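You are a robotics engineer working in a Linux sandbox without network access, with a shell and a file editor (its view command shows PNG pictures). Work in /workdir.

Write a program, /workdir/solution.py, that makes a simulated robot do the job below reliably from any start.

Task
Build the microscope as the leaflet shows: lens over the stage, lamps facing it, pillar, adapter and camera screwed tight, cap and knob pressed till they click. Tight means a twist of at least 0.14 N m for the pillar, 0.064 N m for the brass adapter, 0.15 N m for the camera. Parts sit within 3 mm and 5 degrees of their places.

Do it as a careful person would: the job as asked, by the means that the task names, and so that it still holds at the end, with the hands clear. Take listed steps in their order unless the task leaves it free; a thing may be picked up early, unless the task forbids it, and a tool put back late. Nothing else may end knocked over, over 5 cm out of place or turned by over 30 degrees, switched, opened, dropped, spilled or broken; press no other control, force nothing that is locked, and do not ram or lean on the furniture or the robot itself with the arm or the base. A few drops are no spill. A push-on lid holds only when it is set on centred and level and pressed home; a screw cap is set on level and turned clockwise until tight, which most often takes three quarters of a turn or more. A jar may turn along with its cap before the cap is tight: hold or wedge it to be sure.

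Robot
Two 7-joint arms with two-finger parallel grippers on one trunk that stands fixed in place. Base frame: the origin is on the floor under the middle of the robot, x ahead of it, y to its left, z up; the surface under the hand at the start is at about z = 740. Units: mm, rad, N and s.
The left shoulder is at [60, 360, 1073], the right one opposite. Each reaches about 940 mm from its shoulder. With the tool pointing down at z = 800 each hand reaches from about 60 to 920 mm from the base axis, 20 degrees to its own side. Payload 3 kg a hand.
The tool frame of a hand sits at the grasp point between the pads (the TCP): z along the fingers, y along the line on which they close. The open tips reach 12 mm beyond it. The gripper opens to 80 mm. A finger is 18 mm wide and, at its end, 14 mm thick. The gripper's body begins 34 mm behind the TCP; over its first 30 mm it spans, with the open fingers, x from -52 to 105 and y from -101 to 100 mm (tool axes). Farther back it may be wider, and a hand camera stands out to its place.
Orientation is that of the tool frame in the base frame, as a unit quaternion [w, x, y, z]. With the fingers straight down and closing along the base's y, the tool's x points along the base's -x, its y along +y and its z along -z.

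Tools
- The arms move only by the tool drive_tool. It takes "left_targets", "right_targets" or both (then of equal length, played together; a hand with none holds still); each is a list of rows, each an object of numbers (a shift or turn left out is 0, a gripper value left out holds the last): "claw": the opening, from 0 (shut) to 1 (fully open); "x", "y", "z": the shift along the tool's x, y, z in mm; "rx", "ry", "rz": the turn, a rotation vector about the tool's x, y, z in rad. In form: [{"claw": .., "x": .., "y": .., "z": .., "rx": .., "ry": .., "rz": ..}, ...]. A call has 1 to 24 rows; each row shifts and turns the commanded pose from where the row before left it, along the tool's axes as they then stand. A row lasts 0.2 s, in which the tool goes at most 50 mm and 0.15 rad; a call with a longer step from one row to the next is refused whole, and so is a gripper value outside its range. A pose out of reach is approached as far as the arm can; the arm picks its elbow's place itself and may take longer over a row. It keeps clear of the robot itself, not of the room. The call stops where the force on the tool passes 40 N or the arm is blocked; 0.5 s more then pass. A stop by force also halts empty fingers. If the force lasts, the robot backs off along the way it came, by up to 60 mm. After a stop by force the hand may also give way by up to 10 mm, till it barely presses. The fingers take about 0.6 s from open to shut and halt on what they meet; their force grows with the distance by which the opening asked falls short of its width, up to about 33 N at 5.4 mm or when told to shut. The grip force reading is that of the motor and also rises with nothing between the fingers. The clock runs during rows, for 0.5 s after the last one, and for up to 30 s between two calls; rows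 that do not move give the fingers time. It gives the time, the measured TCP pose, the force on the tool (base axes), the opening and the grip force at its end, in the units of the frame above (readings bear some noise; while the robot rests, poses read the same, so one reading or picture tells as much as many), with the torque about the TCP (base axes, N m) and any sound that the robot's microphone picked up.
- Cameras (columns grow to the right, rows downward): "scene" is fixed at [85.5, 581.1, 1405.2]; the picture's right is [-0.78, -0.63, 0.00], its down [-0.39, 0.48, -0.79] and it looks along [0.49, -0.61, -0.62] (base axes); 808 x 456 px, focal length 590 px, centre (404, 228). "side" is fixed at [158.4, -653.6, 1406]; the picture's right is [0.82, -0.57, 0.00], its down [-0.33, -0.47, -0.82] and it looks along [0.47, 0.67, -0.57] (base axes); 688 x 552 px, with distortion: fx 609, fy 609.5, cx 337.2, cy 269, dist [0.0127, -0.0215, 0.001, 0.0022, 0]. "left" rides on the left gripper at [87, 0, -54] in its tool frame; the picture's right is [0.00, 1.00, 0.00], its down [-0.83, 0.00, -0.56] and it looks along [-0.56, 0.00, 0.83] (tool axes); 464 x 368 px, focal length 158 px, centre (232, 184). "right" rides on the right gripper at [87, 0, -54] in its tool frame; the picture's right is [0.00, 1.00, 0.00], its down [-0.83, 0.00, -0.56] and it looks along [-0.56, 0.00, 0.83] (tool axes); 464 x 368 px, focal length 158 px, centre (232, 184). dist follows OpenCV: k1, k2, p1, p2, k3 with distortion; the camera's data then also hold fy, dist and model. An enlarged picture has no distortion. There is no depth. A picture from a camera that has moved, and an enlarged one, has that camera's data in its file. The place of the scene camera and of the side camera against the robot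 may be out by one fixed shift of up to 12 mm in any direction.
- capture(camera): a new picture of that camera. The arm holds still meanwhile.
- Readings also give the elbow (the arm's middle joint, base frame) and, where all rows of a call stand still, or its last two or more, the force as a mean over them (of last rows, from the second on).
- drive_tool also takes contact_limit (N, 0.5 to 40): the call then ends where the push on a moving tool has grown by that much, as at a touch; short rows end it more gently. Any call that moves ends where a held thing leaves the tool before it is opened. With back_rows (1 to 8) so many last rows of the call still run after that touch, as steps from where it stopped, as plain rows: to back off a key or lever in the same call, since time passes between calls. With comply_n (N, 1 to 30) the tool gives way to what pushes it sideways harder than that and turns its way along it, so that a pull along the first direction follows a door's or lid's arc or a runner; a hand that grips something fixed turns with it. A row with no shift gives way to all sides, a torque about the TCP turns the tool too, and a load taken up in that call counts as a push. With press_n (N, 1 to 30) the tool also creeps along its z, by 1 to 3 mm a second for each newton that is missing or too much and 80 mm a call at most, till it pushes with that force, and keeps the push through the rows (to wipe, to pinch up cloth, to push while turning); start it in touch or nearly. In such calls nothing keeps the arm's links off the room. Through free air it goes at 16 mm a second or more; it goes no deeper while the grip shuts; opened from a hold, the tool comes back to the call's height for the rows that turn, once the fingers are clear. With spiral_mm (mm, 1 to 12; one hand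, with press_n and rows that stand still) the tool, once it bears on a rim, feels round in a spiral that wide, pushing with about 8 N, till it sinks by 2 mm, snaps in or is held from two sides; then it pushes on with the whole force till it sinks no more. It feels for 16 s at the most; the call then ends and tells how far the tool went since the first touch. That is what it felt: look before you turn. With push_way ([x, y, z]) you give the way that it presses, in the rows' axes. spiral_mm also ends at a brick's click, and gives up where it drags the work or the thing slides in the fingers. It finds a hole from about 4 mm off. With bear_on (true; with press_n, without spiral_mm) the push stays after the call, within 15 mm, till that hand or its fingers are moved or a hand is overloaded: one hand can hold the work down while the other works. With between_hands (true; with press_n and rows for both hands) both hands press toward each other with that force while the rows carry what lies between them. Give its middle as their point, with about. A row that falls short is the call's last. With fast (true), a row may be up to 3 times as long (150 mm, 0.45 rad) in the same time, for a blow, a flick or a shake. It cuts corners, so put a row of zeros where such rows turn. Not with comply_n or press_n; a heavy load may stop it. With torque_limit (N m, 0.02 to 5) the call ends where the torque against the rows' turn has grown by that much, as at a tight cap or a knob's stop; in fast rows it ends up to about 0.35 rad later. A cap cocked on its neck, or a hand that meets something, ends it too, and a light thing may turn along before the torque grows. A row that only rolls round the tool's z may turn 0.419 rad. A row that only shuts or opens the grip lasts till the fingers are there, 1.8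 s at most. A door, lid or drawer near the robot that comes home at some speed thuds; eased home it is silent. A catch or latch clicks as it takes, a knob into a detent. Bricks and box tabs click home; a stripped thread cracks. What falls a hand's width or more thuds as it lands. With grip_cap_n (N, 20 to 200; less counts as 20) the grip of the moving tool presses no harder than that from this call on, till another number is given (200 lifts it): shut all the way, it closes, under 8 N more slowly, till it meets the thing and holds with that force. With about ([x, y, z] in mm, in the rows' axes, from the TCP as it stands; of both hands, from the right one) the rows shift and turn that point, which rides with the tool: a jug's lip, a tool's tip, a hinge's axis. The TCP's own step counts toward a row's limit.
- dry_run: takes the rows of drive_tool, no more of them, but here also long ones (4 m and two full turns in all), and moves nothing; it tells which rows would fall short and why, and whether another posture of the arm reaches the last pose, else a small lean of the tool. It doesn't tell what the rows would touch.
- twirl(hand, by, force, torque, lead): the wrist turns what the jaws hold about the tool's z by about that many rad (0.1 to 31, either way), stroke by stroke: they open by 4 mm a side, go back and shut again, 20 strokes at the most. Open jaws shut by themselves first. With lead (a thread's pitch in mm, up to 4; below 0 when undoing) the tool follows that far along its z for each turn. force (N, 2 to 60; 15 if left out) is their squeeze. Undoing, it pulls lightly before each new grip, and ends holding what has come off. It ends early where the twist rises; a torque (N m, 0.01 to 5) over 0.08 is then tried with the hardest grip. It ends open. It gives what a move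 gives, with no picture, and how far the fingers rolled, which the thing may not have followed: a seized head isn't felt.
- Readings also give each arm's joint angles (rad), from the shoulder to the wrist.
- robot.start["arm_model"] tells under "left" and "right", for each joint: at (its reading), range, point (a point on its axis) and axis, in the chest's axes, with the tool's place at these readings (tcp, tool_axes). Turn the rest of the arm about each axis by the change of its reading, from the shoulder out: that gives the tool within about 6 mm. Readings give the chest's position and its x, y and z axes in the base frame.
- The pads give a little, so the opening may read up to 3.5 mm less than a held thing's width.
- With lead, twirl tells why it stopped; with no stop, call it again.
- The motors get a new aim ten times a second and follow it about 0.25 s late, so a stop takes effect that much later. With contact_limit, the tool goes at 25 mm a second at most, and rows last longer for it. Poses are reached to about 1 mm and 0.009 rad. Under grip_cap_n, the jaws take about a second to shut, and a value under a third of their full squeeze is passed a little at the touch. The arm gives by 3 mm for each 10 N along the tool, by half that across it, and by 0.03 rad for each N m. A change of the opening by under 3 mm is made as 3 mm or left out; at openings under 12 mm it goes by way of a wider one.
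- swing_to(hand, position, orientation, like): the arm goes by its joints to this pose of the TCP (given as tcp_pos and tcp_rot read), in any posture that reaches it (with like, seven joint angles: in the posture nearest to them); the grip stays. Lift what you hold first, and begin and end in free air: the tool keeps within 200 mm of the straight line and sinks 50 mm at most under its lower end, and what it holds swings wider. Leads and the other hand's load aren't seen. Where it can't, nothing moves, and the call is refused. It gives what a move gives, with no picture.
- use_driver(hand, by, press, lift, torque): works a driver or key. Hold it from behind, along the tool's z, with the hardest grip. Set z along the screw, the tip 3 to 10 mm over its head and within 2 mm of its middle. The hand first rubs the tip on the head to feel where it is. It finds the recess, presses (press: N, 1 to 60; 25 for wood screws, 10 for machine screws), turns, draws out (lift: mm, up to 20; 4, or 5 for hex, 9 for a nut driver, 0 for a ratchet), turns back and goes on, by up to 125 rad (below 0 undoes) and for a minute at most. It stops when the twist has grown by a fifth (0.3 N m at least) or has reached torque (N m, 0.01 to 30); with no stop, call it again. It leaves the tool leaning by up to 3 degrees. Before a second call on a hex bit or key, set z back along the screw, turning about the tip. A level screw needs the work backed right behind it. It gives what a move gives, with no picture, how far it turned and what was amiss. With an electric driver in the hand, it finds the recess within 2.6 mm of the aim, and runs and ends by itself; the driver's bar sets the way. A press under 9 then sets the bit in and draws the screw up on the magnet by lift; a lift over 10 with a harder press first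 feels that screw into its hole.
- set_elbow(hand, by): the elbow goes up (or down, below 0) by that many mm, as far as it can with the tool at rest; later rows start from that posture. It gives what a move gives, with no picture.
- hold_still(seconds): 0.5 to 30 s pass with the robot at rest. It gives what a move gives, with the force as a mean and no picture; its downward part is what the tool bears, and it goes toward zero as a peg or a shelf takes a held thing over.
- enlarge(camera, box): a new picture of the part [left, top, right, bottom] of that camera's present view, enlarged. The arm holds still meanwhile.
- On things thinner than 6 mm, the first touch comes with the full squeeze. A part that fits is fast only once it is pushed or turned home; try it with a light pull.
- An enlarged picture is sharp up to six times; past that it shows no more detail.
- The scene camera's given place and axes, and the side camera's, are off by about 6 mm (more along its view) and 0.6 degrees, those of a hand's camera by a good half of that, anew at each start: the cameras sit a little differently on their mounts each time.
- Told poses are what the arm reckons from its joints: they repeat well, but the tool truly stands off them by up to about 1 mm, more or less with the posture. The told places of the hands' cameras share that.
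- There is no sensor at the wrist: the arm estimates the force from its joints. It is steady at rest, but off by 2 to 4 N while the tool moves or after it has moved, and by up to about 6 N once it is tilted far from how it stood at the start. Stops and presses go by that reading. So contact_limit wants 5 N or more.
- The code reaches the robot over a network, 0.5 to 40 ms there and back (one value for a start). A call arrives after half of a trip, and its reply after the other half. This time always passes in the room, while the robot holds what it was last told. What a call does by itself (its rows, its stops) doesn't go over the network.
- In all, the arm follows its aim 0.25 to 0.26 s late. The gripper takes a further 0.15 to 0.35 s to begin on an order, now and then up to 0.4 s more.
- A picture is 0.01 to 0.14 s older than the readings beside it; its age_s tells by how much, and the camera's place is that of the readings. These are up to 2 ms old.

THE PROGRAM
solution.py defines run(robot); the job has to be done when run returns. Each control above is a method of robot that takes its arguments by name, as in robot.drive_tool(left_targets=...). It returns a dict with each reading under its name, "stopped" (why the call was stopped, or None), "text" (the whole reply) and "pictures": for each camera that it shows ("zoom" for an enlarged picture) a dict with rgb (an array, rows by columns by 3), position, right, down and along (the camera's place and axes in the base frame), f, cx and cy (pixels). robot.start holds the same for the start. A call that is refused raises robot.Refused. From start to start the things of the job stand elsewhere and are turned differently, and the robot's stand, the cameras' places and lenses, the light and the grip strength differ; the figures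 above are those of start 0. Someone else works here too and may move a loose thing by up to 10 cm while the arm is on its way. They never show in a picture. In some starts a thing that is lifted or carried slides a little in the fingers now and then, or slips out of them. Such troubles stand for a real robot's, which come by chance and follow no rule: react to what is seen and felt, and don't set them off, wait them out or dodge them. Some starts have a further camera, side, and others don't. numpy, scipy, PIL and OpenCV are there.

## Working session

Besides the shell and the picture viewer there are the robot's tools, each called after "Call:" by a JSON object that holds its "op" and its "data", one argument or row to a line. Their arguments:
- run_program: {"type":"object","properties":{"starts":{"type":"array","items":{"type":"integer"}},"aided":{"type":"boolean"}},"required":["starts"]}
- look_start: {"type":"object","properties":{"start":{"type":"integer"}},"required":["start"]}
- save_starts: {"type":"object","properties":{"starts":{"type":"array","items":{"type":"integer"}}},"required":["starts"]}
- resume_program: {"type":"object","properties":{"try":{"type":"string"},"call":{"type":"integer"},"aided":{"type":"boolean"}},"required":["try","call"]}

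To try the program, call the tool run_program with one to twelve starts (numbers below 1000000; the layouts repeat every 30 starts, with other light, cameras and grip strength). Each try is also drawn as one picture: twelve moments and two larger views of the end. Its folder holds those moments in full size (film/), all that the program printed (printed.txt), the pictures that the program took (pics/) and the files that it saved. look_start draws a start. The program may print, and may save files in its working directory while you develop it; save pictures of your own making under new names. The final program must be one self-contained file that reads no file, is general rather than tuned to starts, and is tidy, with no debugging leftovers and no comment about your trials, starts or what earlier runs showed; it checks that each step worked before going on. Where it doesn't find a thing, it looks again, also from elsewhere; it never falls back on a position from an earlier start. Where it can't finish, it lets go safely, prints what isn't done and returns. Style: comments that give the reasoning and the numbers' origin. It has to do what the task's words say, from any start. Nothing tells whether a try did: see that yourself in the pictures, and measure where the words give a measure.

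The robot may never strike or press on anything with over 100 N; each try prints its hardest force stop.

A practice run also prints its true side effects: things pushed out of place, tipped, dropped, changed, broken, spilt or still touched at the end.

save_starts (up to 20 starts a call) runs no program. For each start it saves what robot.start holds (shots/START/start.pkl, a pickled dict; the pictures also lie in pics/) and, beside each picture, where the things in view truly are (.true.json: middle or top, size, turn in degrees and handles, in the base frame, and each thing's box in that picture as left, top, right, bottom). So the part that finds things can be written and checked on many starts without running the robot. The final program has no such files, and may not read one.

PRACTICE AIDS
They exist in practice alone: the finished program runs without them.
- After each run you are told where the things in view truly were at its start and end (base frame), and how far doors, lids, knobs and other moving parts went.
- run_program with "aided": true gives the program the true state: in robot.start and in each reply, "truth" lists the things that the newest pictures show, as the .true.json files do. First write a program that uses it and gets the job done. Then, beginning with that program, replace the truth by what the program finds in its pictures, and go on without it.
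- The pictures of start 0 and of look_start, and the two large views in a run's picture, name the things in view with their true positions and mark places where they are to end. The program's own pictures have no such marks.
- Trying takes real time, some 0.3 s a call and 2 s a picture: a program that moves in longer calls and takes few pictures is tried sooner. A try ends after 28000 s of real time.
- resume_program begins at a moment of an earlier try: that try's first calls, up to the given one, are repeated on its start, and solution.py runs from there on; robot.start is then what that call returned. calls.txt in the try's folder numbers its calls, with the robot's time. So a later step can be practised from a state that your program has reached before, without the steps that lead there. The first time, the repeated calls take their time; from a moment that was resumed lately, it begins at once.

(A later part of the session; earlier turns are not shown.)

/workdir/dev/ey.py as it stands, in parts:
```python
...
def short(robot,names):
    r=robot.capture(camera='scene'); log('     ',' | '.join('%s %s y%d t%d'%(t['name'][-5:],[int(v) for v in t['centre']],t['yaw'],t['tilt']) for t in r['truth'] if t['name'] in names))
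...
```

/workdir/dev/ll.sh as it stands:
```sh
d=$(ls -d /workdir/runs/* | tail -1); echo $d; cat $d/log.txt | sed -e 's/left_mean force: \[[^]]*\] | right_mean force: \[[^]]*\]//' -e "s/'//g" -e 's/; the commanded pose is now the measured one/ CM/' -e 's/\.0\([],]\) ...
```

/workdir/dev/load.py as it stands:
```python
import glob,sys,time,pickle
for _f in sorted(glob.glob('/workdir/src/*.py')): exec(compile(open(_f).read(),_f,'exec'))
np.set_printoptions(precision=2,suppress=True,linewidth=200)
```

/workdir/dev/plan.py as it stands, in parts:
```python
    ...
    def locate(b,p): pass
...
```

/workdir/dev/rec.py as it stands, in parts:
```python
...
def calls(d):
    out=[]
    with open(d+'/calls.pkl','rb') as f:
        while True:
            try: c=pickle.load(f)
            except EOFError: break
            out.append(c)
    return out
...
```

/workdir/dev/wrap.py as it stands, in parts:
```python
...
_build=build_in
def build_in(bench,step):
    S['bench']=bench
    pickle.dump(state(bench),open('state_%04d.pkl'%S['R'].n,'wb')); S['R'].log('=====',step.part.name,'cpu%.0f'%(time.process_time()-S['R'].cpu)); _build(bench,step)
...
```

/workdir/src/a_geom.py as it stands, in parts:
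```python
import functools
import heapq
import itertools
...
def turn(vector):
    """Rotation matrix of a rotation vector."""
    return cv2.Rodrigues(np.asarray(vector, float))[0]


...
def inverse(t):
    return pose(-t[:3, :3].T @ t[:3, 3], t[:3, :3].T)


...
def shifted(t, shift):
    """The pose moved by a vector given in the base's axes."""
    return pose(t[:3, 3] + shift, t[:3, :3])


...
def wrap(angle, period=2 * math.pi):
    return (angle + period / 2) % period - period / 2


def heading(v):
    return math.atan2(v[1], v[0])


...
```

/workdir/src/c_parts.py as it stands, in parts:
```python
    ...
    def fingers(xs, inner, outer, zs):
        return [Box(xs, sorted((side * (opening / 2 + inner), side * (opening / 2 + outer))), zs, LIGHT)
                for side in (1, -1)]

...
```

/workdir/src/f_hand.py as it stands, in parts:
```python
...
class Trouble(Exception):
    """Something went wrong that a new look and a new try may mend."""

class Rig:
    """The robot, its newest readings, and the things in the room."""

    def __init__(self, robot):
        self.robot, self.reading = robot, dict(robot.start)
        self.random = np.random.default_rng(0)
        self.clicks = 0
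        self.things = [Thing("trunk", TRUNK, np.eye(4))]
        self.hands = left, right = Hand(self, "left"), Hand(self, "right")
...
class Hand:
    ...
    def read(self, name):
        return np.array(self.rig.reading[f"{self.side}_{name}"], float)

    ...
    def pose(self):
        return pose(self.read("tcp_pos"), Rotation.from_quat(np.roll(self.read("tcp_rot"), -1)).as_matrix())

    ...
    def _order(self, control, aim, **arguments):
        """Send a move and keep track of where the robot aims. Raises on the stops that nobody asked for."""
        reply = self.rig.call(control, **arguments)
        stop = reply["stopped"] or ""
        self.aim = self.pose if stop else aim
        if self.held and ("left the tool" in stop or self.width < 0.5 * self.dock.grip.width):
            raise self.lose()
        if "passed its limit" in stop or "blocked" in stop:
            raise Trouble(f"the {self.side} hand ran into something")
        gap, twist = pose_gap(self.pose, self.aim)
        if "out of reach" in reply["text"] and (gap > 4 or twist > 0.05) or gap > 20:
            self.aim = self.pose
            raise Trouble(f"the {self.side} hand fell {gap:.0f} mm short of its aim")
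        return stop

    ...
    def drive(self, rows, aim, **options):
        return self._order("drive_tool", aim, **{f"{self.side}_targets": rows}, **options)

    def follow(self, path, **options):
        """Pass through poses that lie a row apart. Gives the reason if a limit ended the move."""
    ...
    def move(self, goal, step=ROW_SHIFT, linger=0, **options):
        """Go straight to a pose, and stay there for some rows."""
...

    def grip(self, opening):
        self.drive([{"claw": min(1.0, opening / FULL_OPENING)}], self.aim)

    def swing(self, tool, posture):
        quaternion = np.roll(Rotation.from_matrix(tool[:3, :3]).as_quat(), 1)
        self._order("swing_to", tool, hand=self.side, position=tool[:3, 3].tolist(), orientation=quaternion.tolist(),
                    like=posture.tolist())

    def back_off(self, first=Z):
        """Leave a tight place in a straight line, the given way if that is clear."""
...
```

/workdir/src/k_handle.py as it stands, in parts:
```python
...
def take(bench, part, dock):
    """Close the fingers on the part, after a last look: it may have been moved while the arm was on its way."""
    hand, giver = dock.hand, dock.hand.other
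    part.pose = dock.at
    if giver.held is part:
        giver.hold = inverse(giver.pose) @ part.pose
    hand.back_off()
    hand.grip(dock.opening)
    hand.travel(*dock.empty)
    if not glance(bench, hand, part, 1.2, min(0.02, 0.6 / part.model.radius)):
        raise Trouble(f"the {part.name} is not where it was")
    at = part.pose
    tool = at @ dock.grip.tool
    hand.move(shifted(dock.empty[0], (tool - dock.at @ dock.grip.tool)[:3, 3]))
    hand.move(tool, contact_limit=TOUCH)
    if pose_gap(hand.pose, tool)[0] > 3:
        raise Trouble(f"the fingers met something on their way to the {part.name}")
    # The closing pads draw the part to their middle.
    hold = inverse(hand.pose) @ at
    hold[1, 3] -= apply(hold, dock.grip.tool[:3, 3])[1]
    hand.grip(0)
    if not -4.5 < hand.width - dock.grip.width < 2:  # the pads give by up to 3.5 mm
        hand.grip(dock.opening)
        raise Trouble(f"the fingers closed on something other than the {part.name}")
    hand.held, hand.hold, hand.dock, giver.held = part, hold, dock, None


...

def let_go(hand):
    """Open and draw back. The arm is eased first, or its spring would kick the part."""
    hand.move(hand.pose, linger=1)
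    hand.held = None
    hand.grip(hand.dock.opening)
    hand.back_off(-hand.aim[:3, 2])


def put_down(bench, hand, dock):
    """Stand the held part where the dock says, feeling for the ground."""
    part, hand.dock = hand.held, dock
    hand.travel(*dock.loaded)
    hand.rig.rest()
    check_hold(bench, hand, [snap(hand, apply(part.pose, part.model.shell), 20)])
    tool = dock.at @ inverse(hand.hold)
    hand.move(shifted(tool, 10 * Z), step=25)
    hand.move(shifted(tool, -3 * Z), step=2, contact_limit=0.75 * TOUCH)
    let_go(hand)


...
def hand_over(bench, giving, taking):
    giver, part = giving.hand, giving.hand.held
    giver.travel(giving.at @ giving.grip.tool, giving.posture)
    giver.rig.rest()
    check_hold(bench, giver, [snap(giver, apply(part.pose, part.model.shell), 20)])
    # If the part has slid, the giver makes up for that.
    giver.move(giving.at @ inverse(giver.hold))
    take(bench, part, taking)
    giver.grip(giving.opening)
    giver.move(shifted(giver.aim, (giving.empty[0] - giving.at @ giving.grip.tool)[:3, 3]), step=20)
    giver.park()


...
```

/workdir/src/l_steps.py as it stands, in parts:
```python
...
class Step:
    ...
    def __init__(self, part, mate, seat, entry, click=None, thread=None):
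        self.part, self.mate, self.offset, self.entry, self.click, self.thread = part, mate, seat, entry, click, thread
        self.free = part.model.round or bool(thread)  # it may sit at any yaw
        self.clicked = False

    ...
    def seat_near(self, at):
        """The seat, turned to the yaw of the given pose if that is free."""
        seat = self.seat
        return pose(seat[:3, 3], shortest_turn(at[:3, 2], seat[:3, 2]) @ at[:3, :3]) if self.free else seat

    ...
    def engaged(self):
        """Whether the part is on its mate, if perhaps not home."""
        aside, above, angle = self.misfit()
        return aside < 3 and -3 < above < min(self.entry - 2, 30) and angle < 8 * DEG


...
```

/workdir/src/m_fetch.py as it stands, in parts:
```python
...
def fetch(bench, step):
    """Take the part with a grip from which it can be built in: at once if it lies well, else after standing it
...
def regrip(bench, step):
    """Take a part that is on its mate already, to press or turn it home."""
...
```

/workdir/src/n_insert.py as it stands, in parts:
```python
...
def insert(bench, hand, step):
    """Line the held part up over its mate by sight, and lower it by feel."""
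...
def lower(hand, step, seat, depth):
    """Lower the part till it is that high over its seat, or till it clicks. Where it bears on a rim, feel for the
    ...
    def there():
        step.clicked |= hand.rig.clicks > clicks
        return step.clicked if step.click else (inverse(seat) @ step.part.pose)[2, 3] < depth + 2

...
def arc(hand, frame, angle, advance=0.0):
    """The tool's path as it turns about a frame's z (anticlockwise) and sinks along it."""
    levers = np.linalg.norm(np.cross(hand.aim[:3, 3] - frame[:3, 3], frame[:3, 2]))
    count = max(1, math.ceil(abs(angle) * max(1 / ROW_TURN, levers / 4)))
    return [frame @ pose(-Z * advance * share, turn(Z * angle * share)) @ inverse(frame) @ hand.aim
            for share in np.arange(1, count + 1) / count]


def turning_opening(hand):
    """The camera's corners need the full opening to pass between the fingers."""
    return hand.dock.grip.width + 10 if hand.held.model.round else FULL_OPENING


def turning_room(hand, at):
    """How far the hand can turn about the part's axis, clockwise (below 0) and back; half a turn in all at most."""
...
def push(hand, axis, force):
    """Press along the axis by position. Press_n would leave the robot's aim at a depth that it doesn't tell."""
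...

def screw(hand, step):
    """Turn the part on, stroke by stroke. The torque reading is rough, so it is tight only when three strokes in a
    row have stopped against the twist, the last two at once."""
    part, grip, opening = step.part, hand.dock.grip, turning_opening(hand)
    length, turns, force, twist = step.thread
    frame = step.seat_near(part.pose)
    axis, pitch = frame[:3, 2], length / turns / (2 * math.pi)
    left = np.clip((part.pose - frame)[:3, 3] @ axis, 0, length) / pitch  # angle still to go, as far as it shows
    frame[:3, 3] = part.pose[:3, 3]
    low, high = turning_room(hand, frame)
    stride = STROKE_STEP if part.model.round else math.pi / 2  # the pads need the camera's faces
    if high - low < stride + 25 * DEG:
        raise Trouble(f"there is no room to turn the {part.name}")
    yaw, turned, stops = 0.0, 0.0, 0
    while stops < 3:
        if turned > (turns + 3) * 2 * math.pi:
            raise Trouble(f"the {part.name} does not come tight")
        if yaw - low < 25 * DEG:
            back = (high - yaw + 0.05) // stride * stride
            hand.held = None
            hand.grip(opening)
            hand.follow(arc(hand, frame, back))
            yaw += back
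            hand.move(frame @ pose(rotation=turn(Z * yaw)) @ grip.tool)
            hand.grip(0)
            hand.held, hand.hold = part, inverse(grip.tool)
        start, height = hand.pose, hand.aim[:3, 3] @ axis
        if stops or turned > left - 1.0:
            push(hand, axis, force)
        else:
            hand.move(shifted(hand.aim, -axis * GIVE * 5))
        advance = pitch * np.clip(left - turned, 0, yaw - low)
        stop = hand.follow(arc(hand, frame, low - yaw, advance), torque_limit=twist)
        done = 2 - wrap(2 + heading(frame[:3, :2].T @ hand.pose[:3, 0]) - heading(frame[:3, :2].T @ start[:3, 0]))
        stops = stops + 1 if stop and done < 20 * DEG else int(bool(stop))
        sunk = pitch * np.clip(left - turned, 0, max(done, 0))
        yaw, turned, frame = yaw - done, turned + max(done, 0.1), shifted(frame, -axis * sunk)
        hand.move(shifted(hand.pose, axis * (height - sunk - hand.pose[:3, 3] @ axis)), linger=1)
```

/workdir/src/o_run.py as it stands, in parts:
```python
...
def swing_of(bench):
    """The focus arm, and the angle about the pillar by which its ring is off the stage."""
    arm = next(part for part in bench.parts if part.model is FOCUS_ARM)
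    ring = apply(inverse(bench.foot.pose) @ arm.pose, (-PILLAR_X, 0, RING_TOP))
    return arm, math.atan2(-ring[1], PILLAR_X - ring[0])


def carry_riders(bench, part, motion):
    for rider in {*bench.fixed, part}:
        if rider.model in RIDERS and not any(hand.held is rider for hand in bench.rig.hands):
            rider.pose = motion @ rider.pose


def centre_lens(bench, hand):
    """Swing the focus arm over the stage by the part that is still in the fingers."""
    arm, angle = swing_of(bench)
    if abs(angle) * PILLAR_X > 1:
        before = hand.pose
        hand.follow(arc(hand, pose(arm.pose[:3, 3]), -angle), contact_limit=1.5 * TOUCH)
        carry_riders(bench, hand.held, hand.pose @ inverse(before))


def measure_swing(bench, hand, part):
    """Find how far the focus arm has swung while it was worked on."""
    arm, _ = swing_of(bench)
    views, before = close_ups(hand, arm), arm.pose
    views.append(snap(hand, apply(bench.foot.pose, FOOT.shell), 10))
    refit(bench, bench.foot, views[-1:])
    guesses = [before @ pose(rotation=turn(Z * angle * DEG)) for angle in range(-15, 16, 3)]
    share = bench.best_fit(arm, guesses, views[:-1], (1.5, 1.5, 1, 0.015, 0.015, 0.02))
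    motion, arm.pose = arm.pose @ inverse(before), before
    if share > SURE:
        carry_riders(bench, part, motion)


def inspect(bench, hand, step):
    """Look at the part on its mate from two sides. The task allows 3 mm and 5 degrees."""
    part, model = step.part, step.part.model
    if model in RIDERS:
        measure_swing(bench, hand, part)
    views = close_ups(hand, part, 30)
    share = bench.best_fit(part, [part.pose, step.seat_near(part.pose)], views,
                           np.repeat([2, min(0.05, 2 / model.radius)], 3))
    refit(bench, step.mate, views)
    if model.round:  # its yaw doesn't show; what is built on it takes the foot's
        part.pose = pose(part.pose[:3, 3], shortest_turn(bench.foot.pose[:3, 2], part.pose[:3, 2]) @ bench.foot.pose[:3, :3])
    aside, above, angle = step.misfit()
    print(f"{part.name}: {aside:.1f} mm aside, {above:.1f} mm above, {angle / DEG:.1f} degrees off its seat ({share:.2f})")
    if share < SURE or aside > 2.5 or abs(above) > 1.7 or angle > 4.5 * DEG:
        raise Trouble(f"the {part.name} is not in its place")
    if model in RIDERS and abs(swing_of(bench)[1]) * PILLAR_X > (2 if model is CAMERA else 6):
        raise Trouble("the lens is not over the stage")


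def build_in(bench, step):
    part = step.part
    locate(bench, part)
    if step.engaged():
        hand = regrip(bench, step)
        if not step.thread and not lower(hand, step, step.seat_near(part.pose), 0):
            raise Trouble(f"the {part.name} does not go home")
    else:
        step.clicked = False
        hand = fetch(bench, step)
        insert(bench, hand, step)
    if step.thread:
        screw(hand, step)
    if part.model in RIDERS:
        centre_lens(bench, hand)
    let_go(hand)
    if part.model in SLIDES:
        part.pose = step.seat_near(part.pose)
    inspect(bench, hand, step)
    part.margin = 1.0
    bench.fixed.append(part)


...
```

Call:
{"op": "resume_program", "data": {
  "try": "027_start5",
  "call": 930,
  "aided": true
}}

```text
start 5: the program ran to its end; ended at 1561 s after 121 calls; force stops 0; side effects: none; picture: runs/029_start5/film.png
truly, at the start (base frame, mm): stage disc middle [393.0, 225.0, 761.0], turned -90.0 degrees; lamp middle [352.0, 33.0, 757.0], turned -111.0 degrees; lamp middle [677.0, -226.0, 748.0], turned -40.0 degrees; height sleeve middle [669.0, 280.0, 775.0], turned -150.0 degrees; focus arm middle [479.0, 300.0, 765.0], turned -90.0 degrees; zoom lens middle [593.0, -45.0, 784.0], turned -90.0 degrees; dimmer knob middle [490.0, 384.0, 756.0], turned -15.0 degrees; pillar middle [593.0, 215.0, 837.0], turned -90.0 degrees; pillar cap middle [668.0, -122.0, 747.0], turned 47.0 degrees; brass adapter middle [578.0, -118.0, 766.0], turned 149.0 degrees; camera middle [499.0, -69.0, 771.0], turned 14.0 degrees; white charging lead middle [617.0, -310.0, 742.0]; small flat plug middle [716.0, -284.0, 744.0], turned -90.0 degrees; wide plug middle [717.0, -336.0, 744.0],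 turned -90.0 degrees; microscope foot middle [508.0, 85.0, 764.0], turned -90.0 degrees; microscope work board middle [493.0, 85.0, 751.0], turned -90.0 degrees
truly, at the end (base frame, mm): stage disc middle [490.0, 86.0, 765.0], turned -45.0 degrees; lamp middle [490.0, 138.0, 796.0], turned -90.0 degrees; lamp middle [491.0, 33.0, 796.0], turned 90.0 degrees; height sleeve middle [580.0, 86.0, 803.0], turned 165.0 degrees; focus arm middle [532.0, 89.0, 854.0], turned -93.0 degrees; zoom lens middle [491.0, 92.0, 836.0], turned 10.0 degrees; dimmer knob middle [442.0, 139.0, 775.0], turned 145.0 degrees; pillar middle [581.0, 86.0, 857.0], turned -6.0 degrees; pillar cap middle [580.0, 86.0, 945.0], turned 58.0 degrees; brass adapter middle [489.0, 89.0, 884.0], turned -58.0 degrees; camera middle [487.0, 86.0, 919.0], turned -48.0 degrees; microscope foot middle [519.0, 86.0, 764.0], turned -90.0 degrees; microscope work board middle [495.0, 85.0, 751.0], turned -90.0 degrees; microscope leaflet middle [807.0, 68.0, 873.0], turned -91.0 degrees
```

```bash
cd /workdir; sh dev/ll.sh | cut -c1-170 | paste - - | sed 's/\[[0-9]* t[0-9]*\]//g'
```

```text
/workdir/runs/029_start5	 shut 1.5 yaw -34.0 dt1.6 [-0.1  0.   0. ] [-0.2, -0.4, -1.5] 43.8 31.7 
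      -> [0. 1. 0.]	 shut -1.5 yaw -34.0 dt1.6 [0.  0.  0.1] [0.3, -0.4, -1.7] 44.2 32.2 
      -> [-1. -1.  0.]	 shut 2.5 yaw -34.0 dt1.6 [ 0.  -0.6 -0.9] [-1.5, -0.9, -2.3] 43.8 31.8 
      -> [1. 0. 0.]	 steps 1.5 yaw -34.0 dt2.0 [0.3 0.3 0. ] [-1.2, -1.5, -2.2] 43.8 31.3 
      -> [0. 1. 0.]	 steps -1.5 yaw -34.0 dt1.9 [-0.1  0.   0. ] [-0.7, -0.7, -3] 43.8 31.3 
      -> [ 0. -1.  0.]	 steps 2.5 yaw -34.0 dt2.1 [-0.3 -0.3  0. ] [-0.3, -2, -3] 43.8 31.5 
      -> [0. 1. 0.]	 ramp 1.5 yaw -34.0 dt4.1 [-0.1 -0.1  0. ] [0.6, -1, -3.1] 43.8 31.6 
      -> [0. 1. 0.]	 ramp -1.5 yaw -34.0 dt3.5 [0.1 0.  0.1] [0.9, -0.7, -3.3] 43.8 31.2 
      -> [0. 0. 0.]	 ramp 2.5 yaw -34.0 dt3.6 [-0.3 -0.2 -0.1] [0.7, -1.7, -2.9] 43.8 31.8 
      -> [1. 1. 0.]	 comply 1.5 yaw -34.0 dt1.5 [-0.4 -0.2 -1.7] [1.7, 0.3, -2.9] 43.8 31.9 
      -> [  0. -10.   0.]	 comply -1.5 yaw -43.0 dt1.7 [-0.5  0.9 -0.1] [0, 0.7, -1] 44.2 31.9 
      -> [ 2. -2. -2.]	 comply 2.5 yaw -41.0 dt1.7 [-0.5 -0.1 -0.5] [-0.8, 0.7, -1.4] 44.2 32.0 
      -> [ 1. 22.  7.]	 cap 1.5 yaw -56.0 dt1.6 [-1.1  0.6 -1. ] [-5.5, 1.7, -1.5] 45.4 31.4 
      -> [  2. -14.  -2.]	 cap -1.5 yaw -24.0 dt1.6 [ 0.5  0.1 -0.1] [1, 0.2, -2.3] 43.8 32.4 
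      -> [ 0. -1.  0.]	 cap 2.5 yaw -24.0 dt2.6 [ 0.1 -0.6  0.6] [-0.1, 0, -0.8] 43.8 32.0 
      -> [-2.  3.  2.]	1051 1560.8 s capture
```

```bash
cd /workdir; ls runs/027_start5/pics | wc -l; ls runs/027_start5/pics | tail -5; python3 dev/cl.py 027_start5 940 950; python3 - <<'E'
import sys; sys.path.insert(0,'dev')
from rec import *
C=[c for c in calls('runs/027_start5')[1:] if 'refused' not in c[2]]
for n in (945,946): print(C[n-1][1],C[n-1][2]['time'],C[n-1][2]['text'][:260],list(C[n-1][2].get('pictures',{})))
E
grep -A8 '^\[939' runs/027_start5/log.txt | cut -c1-150 | head -12
```

```text
310
986_zoom.png
993_zoom.json
993_zoom.png
996_zoom.json
996_zoom.png
940 drive l 1 claw0.72 | [482.4  82.2 999.5] yaw150 ax [-0.2  0. ] F [-1.  0. -1.] T-0.11 w57.6  
941 swing l 0  | [483.4  91.  987. ] yaw55 ax [ 1.3 -1. ] F [-1. -0. -2.] T0.02 w57.6  
942 hold_ l 0  | [483.5  90.9 987.2] yaw56 ax [ 1.3 -1. ] F [-1. -0. -2.] T-0.02 w57.6  
944 drive l 1 x-0.39 z-0.11 | [483.5  90.9 987.2] yaw56 ax [ 1.3 -1. ] F [-1. -0. -2.] T-0.02 w57.6  
945 drive l 2 z56 conta=8.0 | [484.8  90.  931.4] yaw56 ax [ 1.3 -1. ] F [-0. -1. -0.] T0.12 w57.6  
946 drive l 1  | [484.7  90.  931.2] yaw56 ax [ 1.1 -1. ] F [-1. -1.  0.] T0.01 w53.8 row  the force on the tool passed it
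947 drive l 3 x-1.45 y-0.14 z-55.98 | [484.3  90.  987.8] yaw56 ax [ 1.1 -1. ] F [ 0. -1. -3.] T-0.10 w41.6  
948 swing l 0  | [478.9  92.9 999.1] yaw60 ax [0.1 0.3] F [ 0. -1. -1.] T-0.15 w44.5  
949 hold_ l 0  | [478.8  92.9 999.1] yaw60 ax [0.1 0.3] F [-0. -1. -1.] T-0.15 w44.5  
{'left_targets': [{'x': 0.0, 'y': 0.0, 'z': 28.0, 'rx': 8e-05, 'ry': -1e-05, 'rz': -0.00064}, {'x': 0.00016, 'y': 0.00233, 'z': 28.0, 'rx': 8e-05, 'ry': -1e-05, 'rz': -0.00064}], 'contact_limit': 8.0} 1472.0 time: 1472.0
left_tcp_pos: [484.8, 90.0, 931.4]
left_tcp_rot: [0.013, 0.296, 0.955, -0.005]
left_wrist_force: [-0.4, -0.9, -0.1]
left_wrist_torque: [0.16, 0.01, 0.12]
left_width: 57.6
left_grasp_force: 0.1
left_joint angles: [0.239, 0.073, 0.325, 2.393, -0.033 []
{'left_targets': [{'claw': 0.0}]} 1473.1 time: 1473.1
left_tcp_pos: [484.7, 90.0, 931.2]
left_tcp_rot: [0.012, 0.294, 0.956, -0.005]
left_wrist_force: [-0.4, -1.7, -0.1]
left_mean force: [-1.38, -0.94, 0.45]
left_wrist_torque: [0.3, 0.08, 0.01]
left_width: 53.8
left_grasp_force: 0.2
left_joint angles []
[939 t1460] locate camera [485.   89.8 917. ] t2 -> 
[939 t1460] regrip camera [485.   89.8 917. ] t2
[939 t1460] take camera [485.   89.8 917. ] t2 l tilt0 z37 lean2 yaw-34 o14 c0.0
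[943 t1468]    ~ glance camera [ 0.3 -0.2  0.1] [-0.   0.   0.1] 0.79
[946 t1473]    ! l [484.7  90.  931.2] F [-0. -2. -0.] w53.8 stopped in row 1 (left hand): the force on the tool passed its limit a 
[946 t1473] Trouble: the left hand ran into something.
[946 t1473] ===== camera cpu260
[953 t1481] locate camera [493.6  87.6 792.2] t103 -> 
[953 t1481] Trouble: there is no way to take the camera.
[955 t1501] Not done: camera.
[955 t1501] end cpu276
```

```bash
cd /workdir; cat > dev/ed.py <<'E'
def sub(f,a,b):
    f='/workdir/src/'+f; import glob; f=glob.glob(f+'*')[0]; s=open(f).read(); assert s.count(a)==1,(f,s.count(a),a); open(f,'w').write(s.replace(a,b))
def cut(f,a,b,new):
    "replace from a up to (not including) b; b None = end"
    import glob; f=glob.glob('/workdir/src/'+f+'*')[0]; s=open(f).read(); assert s.count(a)==1,(f,s.count(a),a); i=s.index(a); j=len(s) if b is None else s.index(b,i+1); open(f,'w').write(s[:i]+new+s[j:])
E
python3 - <<'E'
exec(open('dev/ed.py').read())
sub('f','''class Rig:''','''class Bump(Trouble):
    """The robot ended a move because the force on the tool passed its limit."""


class Rig:''')
sub('f','raise Trouble(f"the {self.side} hand ran into something")','raise Bump(f"the {self.side} hand ran into something")')
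cut('f','    def grip(self, opening):','    def swing(','''    def settle(self, goal, **options):
        """Go to a pose and make up for the millimetre by which the joints' friction leaves the arm short."""
        self.move(goal, **options)
        for _ in range(2):
            error = (goal - self.pose)[:3, 3]
            if not 0.5 < np.linalg.norm(error) < 3:
                break
            self.move(shifted(self.aim, 0.8 * error))

    def grip(self, *openings):
        """Pass through openings. A knock of the fingers only halts them, and they would go on with the next move."""
        rows = [{"claw": min(1.0, opening / FULL_OPENING)} for opening in openings]
        for _ in range(2):
            with contextlib.suppress(Bump):
                return self.drive(rows, self.aim)
            rows = rows[-1:]
        self.drive([{"claw": min(1.0, (self.width + 8) / FULL_OPENING)}], self.aim)
        raise Trouble(f"the {self.side} hand's fingers are blocked")

    def shut_on(self, width):
        """Shut in the least steps that the gripper makes, so that the first finger to touch doesn't knock the part."""
        self.grip(*[width + step for step in (6, 3, 0, -3) if width + step < self.width - 2], 0)

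    def release(self, opening):
        """Open slowly, so that what is left of the arm's spring doesn't kick the part."""
        self.held = None
        self.grip(self.width - 3, self.width, self.width + 3, max(opening, self.width + 6))

''')
sub('a','import functools\n','import contextlib\nimport functools\n')
sub('k','    hand.grip(0)\n','    hand.shut_on(dock.grip.width)\n')
cut('k','def let_go(hand):','def put_down','''def let_go(hand):
    hand.move(hand.pose, linger=1)  # aiming at where it stands eases the arm
    hand.release(hand.dock.opening)
    hand.back_off(-hand.aim[:3, 2])


''')
sub('k','    giver.grip(giving.opening)\n','    giver.release(giving.opening)\n')
sub('l','        self.clicked = False','        self.fast = False  # it has clicked or come tight')
sub('n','''        step.clicked |= hand.rig.clicks > clicks
        return step.clicked if''','''        step.fast |= bool(step.click) and hand.rig.clicks > clicks
        return step.fast if''')
cut('n','def screw(hand, step):',None,'''def screw(hand, step):
    """Turn the part on, stroke by stroke. The torque reading is rough, so the part counts as tight only when strokes
    stop at once against the twist several times in a row; more times if that comes earlier than its height let on."""
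    part, grip, opening = step.part, hand.dock.grip, turning_opening(hand)
    length, turns, force, twist = step.thread
    frame = step.seat_near(part.pose)
    axis, pitch = frame[:3, 2], length / turns / (2 * math.pi)
    needed = np.clip((part.pose - frame)[:3, 3] @ axis, 0, length) / pitch
    frame[:3, 3] = part.pose[:3, 3]
    low, high = turning_room(hand, frame)
    stride = STROKE_STEP if part.model.round else math.pi / 2  # the pads need the camera's faces
    if high - low < stride + 25 * DEG:
        raise Trouble(f"there is no room to turn the {part.name}")
    held, yaw, turned, stops = inverse(frame) @ hand.pose, 0.0, 0.0, 0

    def on_axis():
        """Where the tool belongs. A push bends the arm aside by some millimetres, and the focus arm swings along."""
        return frame @ pose(-pitch * min(turned, needed) * Z, turn(Z * yaw)) @ held

    while stops < (3 if turned > needed - math.pi else 6):
        if turned > (turns + 3) * 2 * math.pi:
            raise Trouble(f"the {part.name} does not come tight")
        if yaw - low < 25 * DEG:
            back = (high - yaw + 0.05) // stride * stride
            hand.release(opening)
            hand.follow(arc(hand, frame, back))
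            yaw, held = yaw + back, grip.tool
            hand.settle(on_axis())
            hand.shut_on(grip.width)
            hand.held, hand.hold = part, inverse(held)
        stop = None
        with contextlib.suppress(Bump):  # the push and the jolt of a stroke may add up to the robot's limit
            if stops or turned > needed - 1.0:
                push(hand, axis, force)
            else:
                hand.move(shifted(hand.aim, -axis * GIVE * 5))
            advance = pitch * np.clip(needed - turned, 0, yaw - low)
            stop = hand.follow(arc(hand, frame, low - yaw, advance), torque_limit=twist)
        done = wrap(yaw - heading((inverse(frame) @ hand.pose @ inverse(held))[:3, 0]) - 2) + 2
        if stop is not None:
            stops = stops + 1 if stop and done < 20 * DEG else int(bool(stop))
        yaw, turned = yaw - done, turned + max(done, 0.1)
        hand.move(on_axis(), linger=1)
    step.fast = True
''')
cut('o','def centre_lens','def measure_swing','''def centre_lens(bench, hand):
    """Swing the focus arm over the stage by the part that is still in the fingers."""
    arm, angle = swing_of(bench)
    if abs(angle) * PILLAR_X > 1:
        before = hand.pose
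        goal = pose(arm.pose[:3, 3], turn(-angle * Z)) @ shifted(before, -arm.pose[:3, 3])
        hand.settle(goal, step=3, contact_limit=1.5 * TOUCH)
        carry_riders(bench, hand.held, hand.pose @ inverse(before))


''')
sub('o','abs(above) > 1.7','abs(above) > 2.5')
cut('o','def build_in','    if part.model in SLIDES','''def build_in(bench, step):
    part = step.part
    locate(bench, part)
    again = step.engaged()
    if again:
        hand = regrip(bench, step)
    else:
        step.fast, hand = False, fetch(bench, step)
        insert(bench, hand, step)
    try:
        if step.thread and not step.fast:
            screw(hand, step)
        elif again and not lower(hand, step, step.seat_near(part.pose), 0):
            raise Trouble(f"the {part.name} does not go home")
        if part.model in RIDERS:
            centre_lens(bench, hand)
    finally:
        let_go(hand)
''')
sub('n','''    levers = np.linalg.norm(np.cross(hand.aim[:3, 3] - frame[:3, 3], frame[:3, 2]))
    count = max(1, math.ceil(abs(angle) * max(1 / ROW_TURN, levers / 4)))''','''    count = max(1, math.ceil(abs(angle) / ROW_TURN))''')
E
echo "exec(open('/workdir/dev/wrap.py').read())" > solution.py; python3 -c "exec(open('solution.py').read())"
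```

```text
(no output)
```

Call:
{"op": "run_program", "data": {
  "starts": [65,41,47,30,32,33]
}}

```text
start 65: the program ran to its end; ended at 1609 s after 989 calls; force stops 7, the hardest at 40 N; side effects: none; picture: runs/030_start65/film.png
truly, at the start (base frame, mm): stage disc middle [393.0, 225.0, 761.0], turned -90.0 degrees; lamp middle [352.0, 33.0, 757.0], turned -111.0 degrees; lamp middle [677.0, -226.0, 748.0], turned -40.0 degrees; height sleeve middle [669.0, 279.0, 775.0], turned -151.0 degrees; focus arm middle [480.0, 300.0, 765.0], turned -90.0 degrees; zoom lens middle [593.0, -45.0, 784.0], turned -90.0 degrees; dimmer knob middle [490.0, 384.0, 756.0], turned -15.0 degrees; pillar middle [593.0, 215.0, 837.0], turned -90.0 degrees; pillar cap middle [667.0, -122.0, 747.0], turned 47.0 degrees; brass adapter middle [578.0, -118.0, 766.0], turned 149.0 degrees; camera middle [499.0, -69.0, 771.0], turned 14.0 degrees; small flat plug middle [716.0, -284.0, 744.0], turned -90.0 degrees; white charging lead middle [617.0, -310.0, 742.0]; wide plug middle [717.0, -336.0, 744.0], turned -90.0 degrees; microscope leaflet middle [807.0, 68.0, 873.0], turned -91.0 degrees; silver phone middle [851.0, -305.0, 772.0], turned -90.0 degrees
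truly, at the end (base frame, mm): stage disc middle [492.0, 86.0, 765.0], turned -140.0 degrees; lamp middle [492.0, 138.0, 796.0], turned -90.0 degrees; lamp middle [492.0, 33.0, 796.0], turned 90.0 degrees; height sleeve middle [582.0, 86.0, 803.0], turned -173.0 degrees; focus arm middle [534.0, 87.0, 854.0], turned -91.0 degrees; zoom lens middle [493.0, 88.0, 833.0], turned 91.0 degrees; dimmer knob middle [444.0, 140.0, 775.0], turned 148.0 degrees; pillar middle [582.0, 85.0, 857.0], turned -14.0 degrees; pillar cap middle [582.0, 85.0, 945.0], turned 43.0 degrees; brass adapter middle [491.0, 88.0, 882.0], turned 34.0 degrees; camera middle [490.0, 89.0, 917.0], turned -69.0 degrees

start 41: the program ran to its end; ended at 1271 s after 784 calls; force stops 1, the hardest at 40 N; side effects: none; picture: runs/030_start41/film.png
truly, at the start (base frame, mm): stage disc middle [543.0, 125.0, 761.0], turned -90.0 degrees; lamp middle [663.0, -132.0, 757.0], turned 17.0 degrees; lamp middle [769.0, -353.0, 770.0], turned -43.0 degrees; height sleeve middle [739.0, 279.0, 783.0], turned -174.0 degrees; focus arm middle [629.0, 200.0, 765.0], turned -90.0 degrees; zoom lens middle [734.0, -190.0, 784.0], turned -19.0 degrees; dimmer knob middle [548.0, 291.0, 756.0], turned 146.0 degrees; pillar middle [743.0, 115.0, 837.0], turned -90.0 degrees; pillar cap middle [763.0, -269.0, 755.0], turned -178.0 degrees; brass adapter middle [831.0, -311.0, 758.0], turned -120.0 degrees; camera middle [520.0, 32.0, 771.0], turned 28.0 degrees; microscope foot middle [658.0, -15.0, 764.0], turned -90.0 degrees; microscope work board middle [643.0, -15.0, 751.0], turned -90.0 degrees; white charging lead middle [767.0, -410.0, 742.0]; small flat plug middle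 [866.0, -384.0, 744.0], turned -90.0 degrees
truly, at the end (base frame, mm): stage disc middle [637.0, -14.0, 765.0], turned -66.0 degrees; lamp middle [637.0, 38.0, 796.0], turned -90.0 degrees; lamp middle [637.0, -66.0, 796.0], turned 90.0 degrees; height sleeve middle [726.0, -14.0, 803.0], turned -168.0 degrees; focus arm middle [678.0, -15.0, 854.0], turned -89.0 degrees; zoom lens middle [638.0, -16.0, 833.0], turned -151.0 degrees; dimmer knob middle [589.0, 40.0, 775.0], turned -53.0 degrees; pillar middle [727.0, -14.0, 857.0], turned -22.0 degrees; pillar cap middle [727.0, -14.0, 945.0], turned -129.0 degrees; brass adapter middle [636.0, -16.0, 881.0], turned -179.0 degrees; camera middle [634.0, -16.0, 916.0], turned -53.0 degrees

start 47: the program ran to its end; ended at 1552 s after 1019 calls; force stops 0; side effects: none; picture: runs/030_start47/film.png
truly, at the start (base frame, mm): stage disc middle [493.0, 175.0, 761.0], turned -90.0 degrees; lamp middle [419.0, -85.0, 751.0], turned -77.0 degrees; lamp middle [751.0, -166.0, 770.0], turned 96.0 degrees; height sleeve middle [653.0, 227.0, 783.0], turned -63.0 degrees; focus arm middle [627.0, 306.0, 765.0], turned -85.0 degrees; zoom lens middle [460.0, 40.0, 784.0], turned 157.0 degrees; dimmer knob middle [527.0, 299.0, 756.0], turned 148.0 degrees; pillar middle [693.0, 165.0, 837.0], turned -90.0 degrees; pillar cap middle [719.0, -295.0, 747.0], turned 70.0 degrees; brass adapter middle [673.0, -182.0, 766.0], turned -96.0 degrees; camera middle [613.0, -99.0, 771.0], turned 51.0 degrees; microscope foot middle [608.0, 35.0, 764.0], turned -90.0 degrees; microscope work board middle [593.0, 35.0, 751.0], turned -90.0 degrees; white charging lead middle [717.0, -360.0,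 742.0]
truly, at the end (base frame, mm): stage disc middle [580.0, 35.0, 765.0], turned -52.0 degrees; lamp middle [581.0, 87.0, 796.0], turned -89.0 degrees; lamp middle [581.0, -18.0, 796.0], turned 90.0 degrees; height sleeve middle [671.0, 35.0, 803.0], turned -139.0 degrees; focus arm middle [641.0, -22.0, 793.0], turned -121.0 degrees; zoom lens middle [460.0, 40.0, 784.0], turned 157.0 degrees; dimmer knob middle [533.0, 89.0, 775.0], turned -45.0 degrees; pillar middle [671.0, 35.0, 857.0], turned -2.0 degrees; pillar cap middle [719.0, -295.0, 747.0], turned 70.0 degrees; brass adapter middle [673.0, -182.0, 766.0], turned -96.0 degrees; camera middle [613.0, -99.0, 771.0], turned 51.0 degrees

start 30: the program ran to its end; ended at 777 s after 435 calls; force stops 0; side effects: none; picture: runs/030_start30/film.png
truly, at the start (base frame, mm): stage disc middle [493.0, 125.0, 761.0], turned -90.0 degrees; lamp middle [750.0, -30.0, 756.0], turned 151.0 degrees; lamp middle [717.0, -377.0, 770.0], turned -69.0 degrees; height sleeve middle [651.0, 178.0, 783.0], turned 28.0 degrees; focus arm middle [569.0, 309.0, 763.0], turned -122.0 degrees; zoom lens middle [727.0, -149.0, 784.0], turned -32.0 degrees; dimmer knob middle [580.0, 208.0, 756.0], turned 83.0 degrees; pillar middle [693.0, 115.0, 837.0], turned -90.0 degrees; pillar cap middle [749.0, -231.0, 753.0], turned -122.0 degrees; brass adapter middle [689.0, -262.0, 766.0], turned 28.0 degrees; camera middle [469.0, -83.0, 771.0], turned 75.0 degrees; white charging lead middle [717.0, -410.0, 742.0]; microscope foot middle [608.0, -15.0, 764.0], turned -90.0 degrees; microscope work board middle [593.0, -15.0, 751.0], turned -90.0 degrees; small flat plug middle [816.0, -384.0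, 744.0], turned -90.0 degrees; wide plug middle [817.0, -436.0, 744.0], turned -90.0 degrees
truly, at the end (base frame, mm): stage disc middle [580.0, -15.0, 765.0], turned -39.0 degrees; lamp middle [750.0, -30.0, 756.0], turned 151.0 degrees; lamp middle [580.0, 37.0, 796.0], turned -91.0 degrees; height sleeve middle [651.0, 178.0, 783.0], turned 28.0 degrees; focus arm middle [569.0, 309.0, 763.0], turned -122.0 degrees; zoom lens middle [727.0, -149.0, 784.0], turned -32.0 degrees; dimmer knob middle [580.0, 208.0, 756.0], turned 83.0 degrees; pillar middle [693.0, 115.0, 837.0], turned -90.0 degrees; pillar cap middle [749.0, -231.0, 753.0], turned -122.0 degrees; brass adapter middle [689.0, -262.0, 766.0], turned 28.0 degrees; camera middle [469.0, -83.0, 771.0], turned 75.0 degrees

start 32: the program ran to its end; ended at 1096 s after 621 calls; force stops 0; side effects: none; picture: runs/030_start32/film.png
truly, at the start (base frame, mm): stage disc middle [393.0, 225.0, 761.0], turned -90.0 degrees; lamp middle [332.0, 115.0, 754.0], turned -165.0 degrees; lamp middle [563.0, -176.0, 757.0], turned -11.0 degrees; height sleeve middle [676.0, 339.0, 775.0], turned 150.0 degrees; focus arm middle [504.0, 312.0, 765.0], turned 12.0 degrees; zoom lens middle [432.0, -57.0, 784.0], turned -101.0 degrees; dimmer knob middle [367.0, 301.0, 756.0], turned -161.0 degrees; pillar middle [593.0, 215.0, 837.0], turned -90.0 degrees; pillar cap middle [630.0, -231.0, 753.0], turned 15.0 degrees; brass adapter middle [642.0, -142.0, 766.0], turned -167.0 degrees; camera middle [540.0, -64.0, 771.0], turned -52.0 degrees; microscope foot middle [508.0, 85.0, 764.0], turned -90.0 degrees; microscope work board middle [493.0, 85.0, 751.0], turned -90.0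 degrees; white charging lead middle [617.0, -310.0, 742.0]; small flat plug middle [716.0, -284.0, 744.0], turned -90.0 degrees; microscope leaflet middle [843.0, 71.0, 873.0], turned -92.0 degrees
truly, at the end (base frame, mm): stage disc middle [480.0, 86.0, 765.0], turned -134.0 degrees; lamp middle [480.0, 138.0, 796.0], turned -91.0 degrees; lamp middle [480.0, 33.0, 796.0], turned 90.0 degrees; height sleeve middle [569.0, 86.0, 803.0], turned 119.0 degrees; focus arm middle [521.0, 85.0, 854.0], turned -90.0 degrees; zoom lens middle [432.0, -57.0, 784.0], turned -101.0 degrees; dimmer knob middle [432.0, 140.0, 775.0], turned -37.0 degrees; pillar middle [570.0, 85.0, 857.0], turned -23.0 degrees; pillar cap middle [570.0, 85.0, 945.0], turned -38.0 degrees; brass adapter middle [642.0, -142.0, 766.0], turned -167.0 degrees; camera middle [540.0, -64.0, 771.0], turned -52.0 degrees

start 33: the program ran to its end; ended at 535 s after 285 calls; force stops 0; side effects: none; picture: runs/030_start33/film.png
truly, at the start (base frame, mm): stage disc middle [593.0, 275.0, 761.0], turned -90.0 degrees; lamp middle [540.0, 218.0, 757.0], turned -95.0 degrees; lamp middle [565.0, -66.0, 757.0], turned 160.0 degrees; height sleeve middle [842.0, 363.0, 783.0], turned 70.0 degrees; focus arm middle [758.0, 445.0, 765.0], turned -101.0 degrees; zoom lens middle [840.0, 0.0, 784.0], turned -11.0 degrees; dimmer knob middle [650.0, 415.0, 756.0], turned 40.0 degrees; pillar middle [793.0, 265.0, 837.0], turned -90.0 degrees; pillar cap middle [790.0, -185.0, 752.0], turned -170.0 degrees; brass adapter middle [528.0, -137.0, 762.0], turned 70.0 degrees; camera middle [709.0, -14.0, 771.0], turned 135.0 degrees; white charging lead middle [817.0, -260.0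, 742.0]; black charging lead middle [817.0, -384.0, 742.0]; microscope foot middle [708.0, 135.0, 764.0], turned -90.0 degrees; microscope work board middle [693.0, 135.0, 751.0], turned -90.0 degrees; small flat plug middle [916.0, -234.0, 744.0], turned -90.0 degrees
truly, at the end (base frame, mm): stage disc middle [680.0, 135.0, 765.0], turned -133.0 degrees; lamp middle [680.0, 187.0, 796.0], turned -91.0 degrees; lamp middle [565.0, -66.0, 757.0], turned 160.0 degrees; height sleeve middle [842.0, 363.0, 783.0], turned 70.0 degrees; focus arm middle [758.0, 445.0, 765.0], turned -101.0 degrees; zoom lens middle [840.0, 0.0, 784.0], turned -11.0 degrees; dimmer knob middle [650.0, 415.0, 756.0], turned 40.0 degrees; pillar middle [793.0, 265.0, 837.0], turned -90.0 degrees; pillar cap middle [790.0, -185.0, 752.0], turned -170.0 degrees; brass adapter middle [528.0, -137.0, 762.0], turned 70.0 degrees; camera middle [709.0, -14.0, 771.0], turned 135.0 degrees
```

```bash
cd /workdir; cat > dev/tl.sh <<'E'
# troubles of a run: sh dev/tl.sh 030
for d in /workdir/runs/$1*; do echo "## ${d##*_}: $(grep -c 'off its seat' $d/log.txt) seats; $(tail -2 $d/log.txt | sed 's/\[[^]]*\] //' | tr '\n' ' ' | cut -c1-110)"; grep 'Trouble\|REFUSED\|Error\|passed its\|thud\|crack\|search\|put_down\|shove' $d/log.txt | sed -e 's/stopped in row [0-9]* ([a-z]* hand): //' -e 's/Trouble: //' -e 's/ t[0-9]*\]/]/' | cut -c1-${2:-100}; done
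E
sh dev/tl.sh 030
```

```text
## start30: 2 seats; Not done: lamp, knob, pillar, sleeve, focus arm, cap, lens, adapter, camera. end cpu726 
[110] the disc slipped out of the left hand.
[110] search disc [492.1 123.9 794.3] t0
[160] search lamp [ 876.5 -313.4  759.2] t86
[175] search lamp [ 966.8 -232.2  762.7] t102
[273] search lamp [868.7 100.1 769.8] t27
[288] search lamp [939.5  25.1 761.2] t96
[349] search lamp [868.3 100.2 771.1] t19
[408] there is no way to take the lamp.
[414] there is no way to take the lamp.
[420] there is no way to take the lamp.
[426] there is no way to take the lamp.
[432] there is no way to take the lamp.
## start32: 11 seats; Not done: lens, adapter, camera. end cpu292 
[230] the lamp is not in its place.
[253] the lamp is not in its place.
[276] the lamp is not in its place.
[316] the knob slipped out of the left hand.
[316] search knob [365.9 301.8 801.1] t0
[595] there is no way to take the lens.
[601] there is no way to take the lens.
[607] there is no way to take the lens.
[613] there is no way to take the lens.
[619] there is no way to take the lens.
## start33: 2 seats; Not done: lamp, knob, pillar, sleeve, focus arm, cap, lens, adapter, camera. end cpu363 
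[17] no place for the right hand to look from.
[36] no place for the right hand to look from.
[55] no place for the right hand to look from.
[75] no place for the right hand to look from.
[259] there is no way to take the lamp.
[265] there is no way to take the lamp.
[271] there is no way to take the lamp.
[277] there is no way to take the lamp.
[283] there is no way to take the lamp.
## start41: 11 seats; The microscope is built. end cpu116 
[629]    ! r [630.2 -10.9 887.9] F [-1. -1.  3.] w32.9 the force on the tool passed its limit  
## start47: 7 seats; Not done: focus arm, cap, lens, adapter, camera. end cpu283 
[470] the focus arm is not in its place.
[478] search focus arm [630.5  35.7 833.2] t2
[487] search focus arm None
[545] search focus arm [874.8 -95.6 769.1] t77
[606] the focus arm was not found.
[606] search focus arm [877.  -94.7 769.2] t79
[621] search focus arm [910.2 -78.7 756.4] t176
[682] search focus arm [884.3 -96.4 770.6] t77
[743] the focus arm was not found.
[743] search focus arm [877.8 -95.1 768.8] t78
[758] search focus arm [904.2 -87.1 767.9] t95
[819] search focus arm [869.9 -94.6 769.1] t78
[880] the focus arm was not found.
[880] search focus arm [882.6 -95.3 767.4] t77
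[895] search focus arm [905.1 -88.  766.4] t102
[956] search focus arm [874.7 -94.5 769.2] t79
[1017] the focus arm was not found.
## start65: 13 seats; The microscope is built. end cpu276 
[246] the knob slipped out of the left hand.
[246] search knob [490.2 385.3 789.2] t1
[449] the focus arm slipped out of the left hand.
[449] search focus arm [541.2 200.3 910.6] t2
[473] put_down l l tilt0 z25 lean0 yaw0 o14 c0.0
[682]    ! r [479.6  86.8 889.7] F [ 0. -3.  1.] w33.6 the force on the tool passed its limit  
[720]    ! r [477.4  86.4 888.8] F [ 2. -3. -2.] w33.1 the force on the tool passed its limit  
[750]    ! r [479.1  86.5 887.4] F [ 1.  0. -0.] w36.0 the force on the tool passed its limit  
[831]    ! r [481.8  88.1 933.9] F [ 2. -1. -0.] w44.1 the force on the tool passed its limit  
[865]    ! r [478.7  90.  933.1] F [1. 0. 0.] w45.5 the force on the tool passed its limit  
[879]    ! r [482.5  89.3 933.6] F [ 0.  0. -2.] w78.3 the force on the tool passed its limit  
[884]    ! r [478.3  91.2 932.9] F [ 1. -1. -1.] w44.1 the force on the tool passed its limit  
[919] the lens is not over the stage.
[954] the lens is not over the stage.
```

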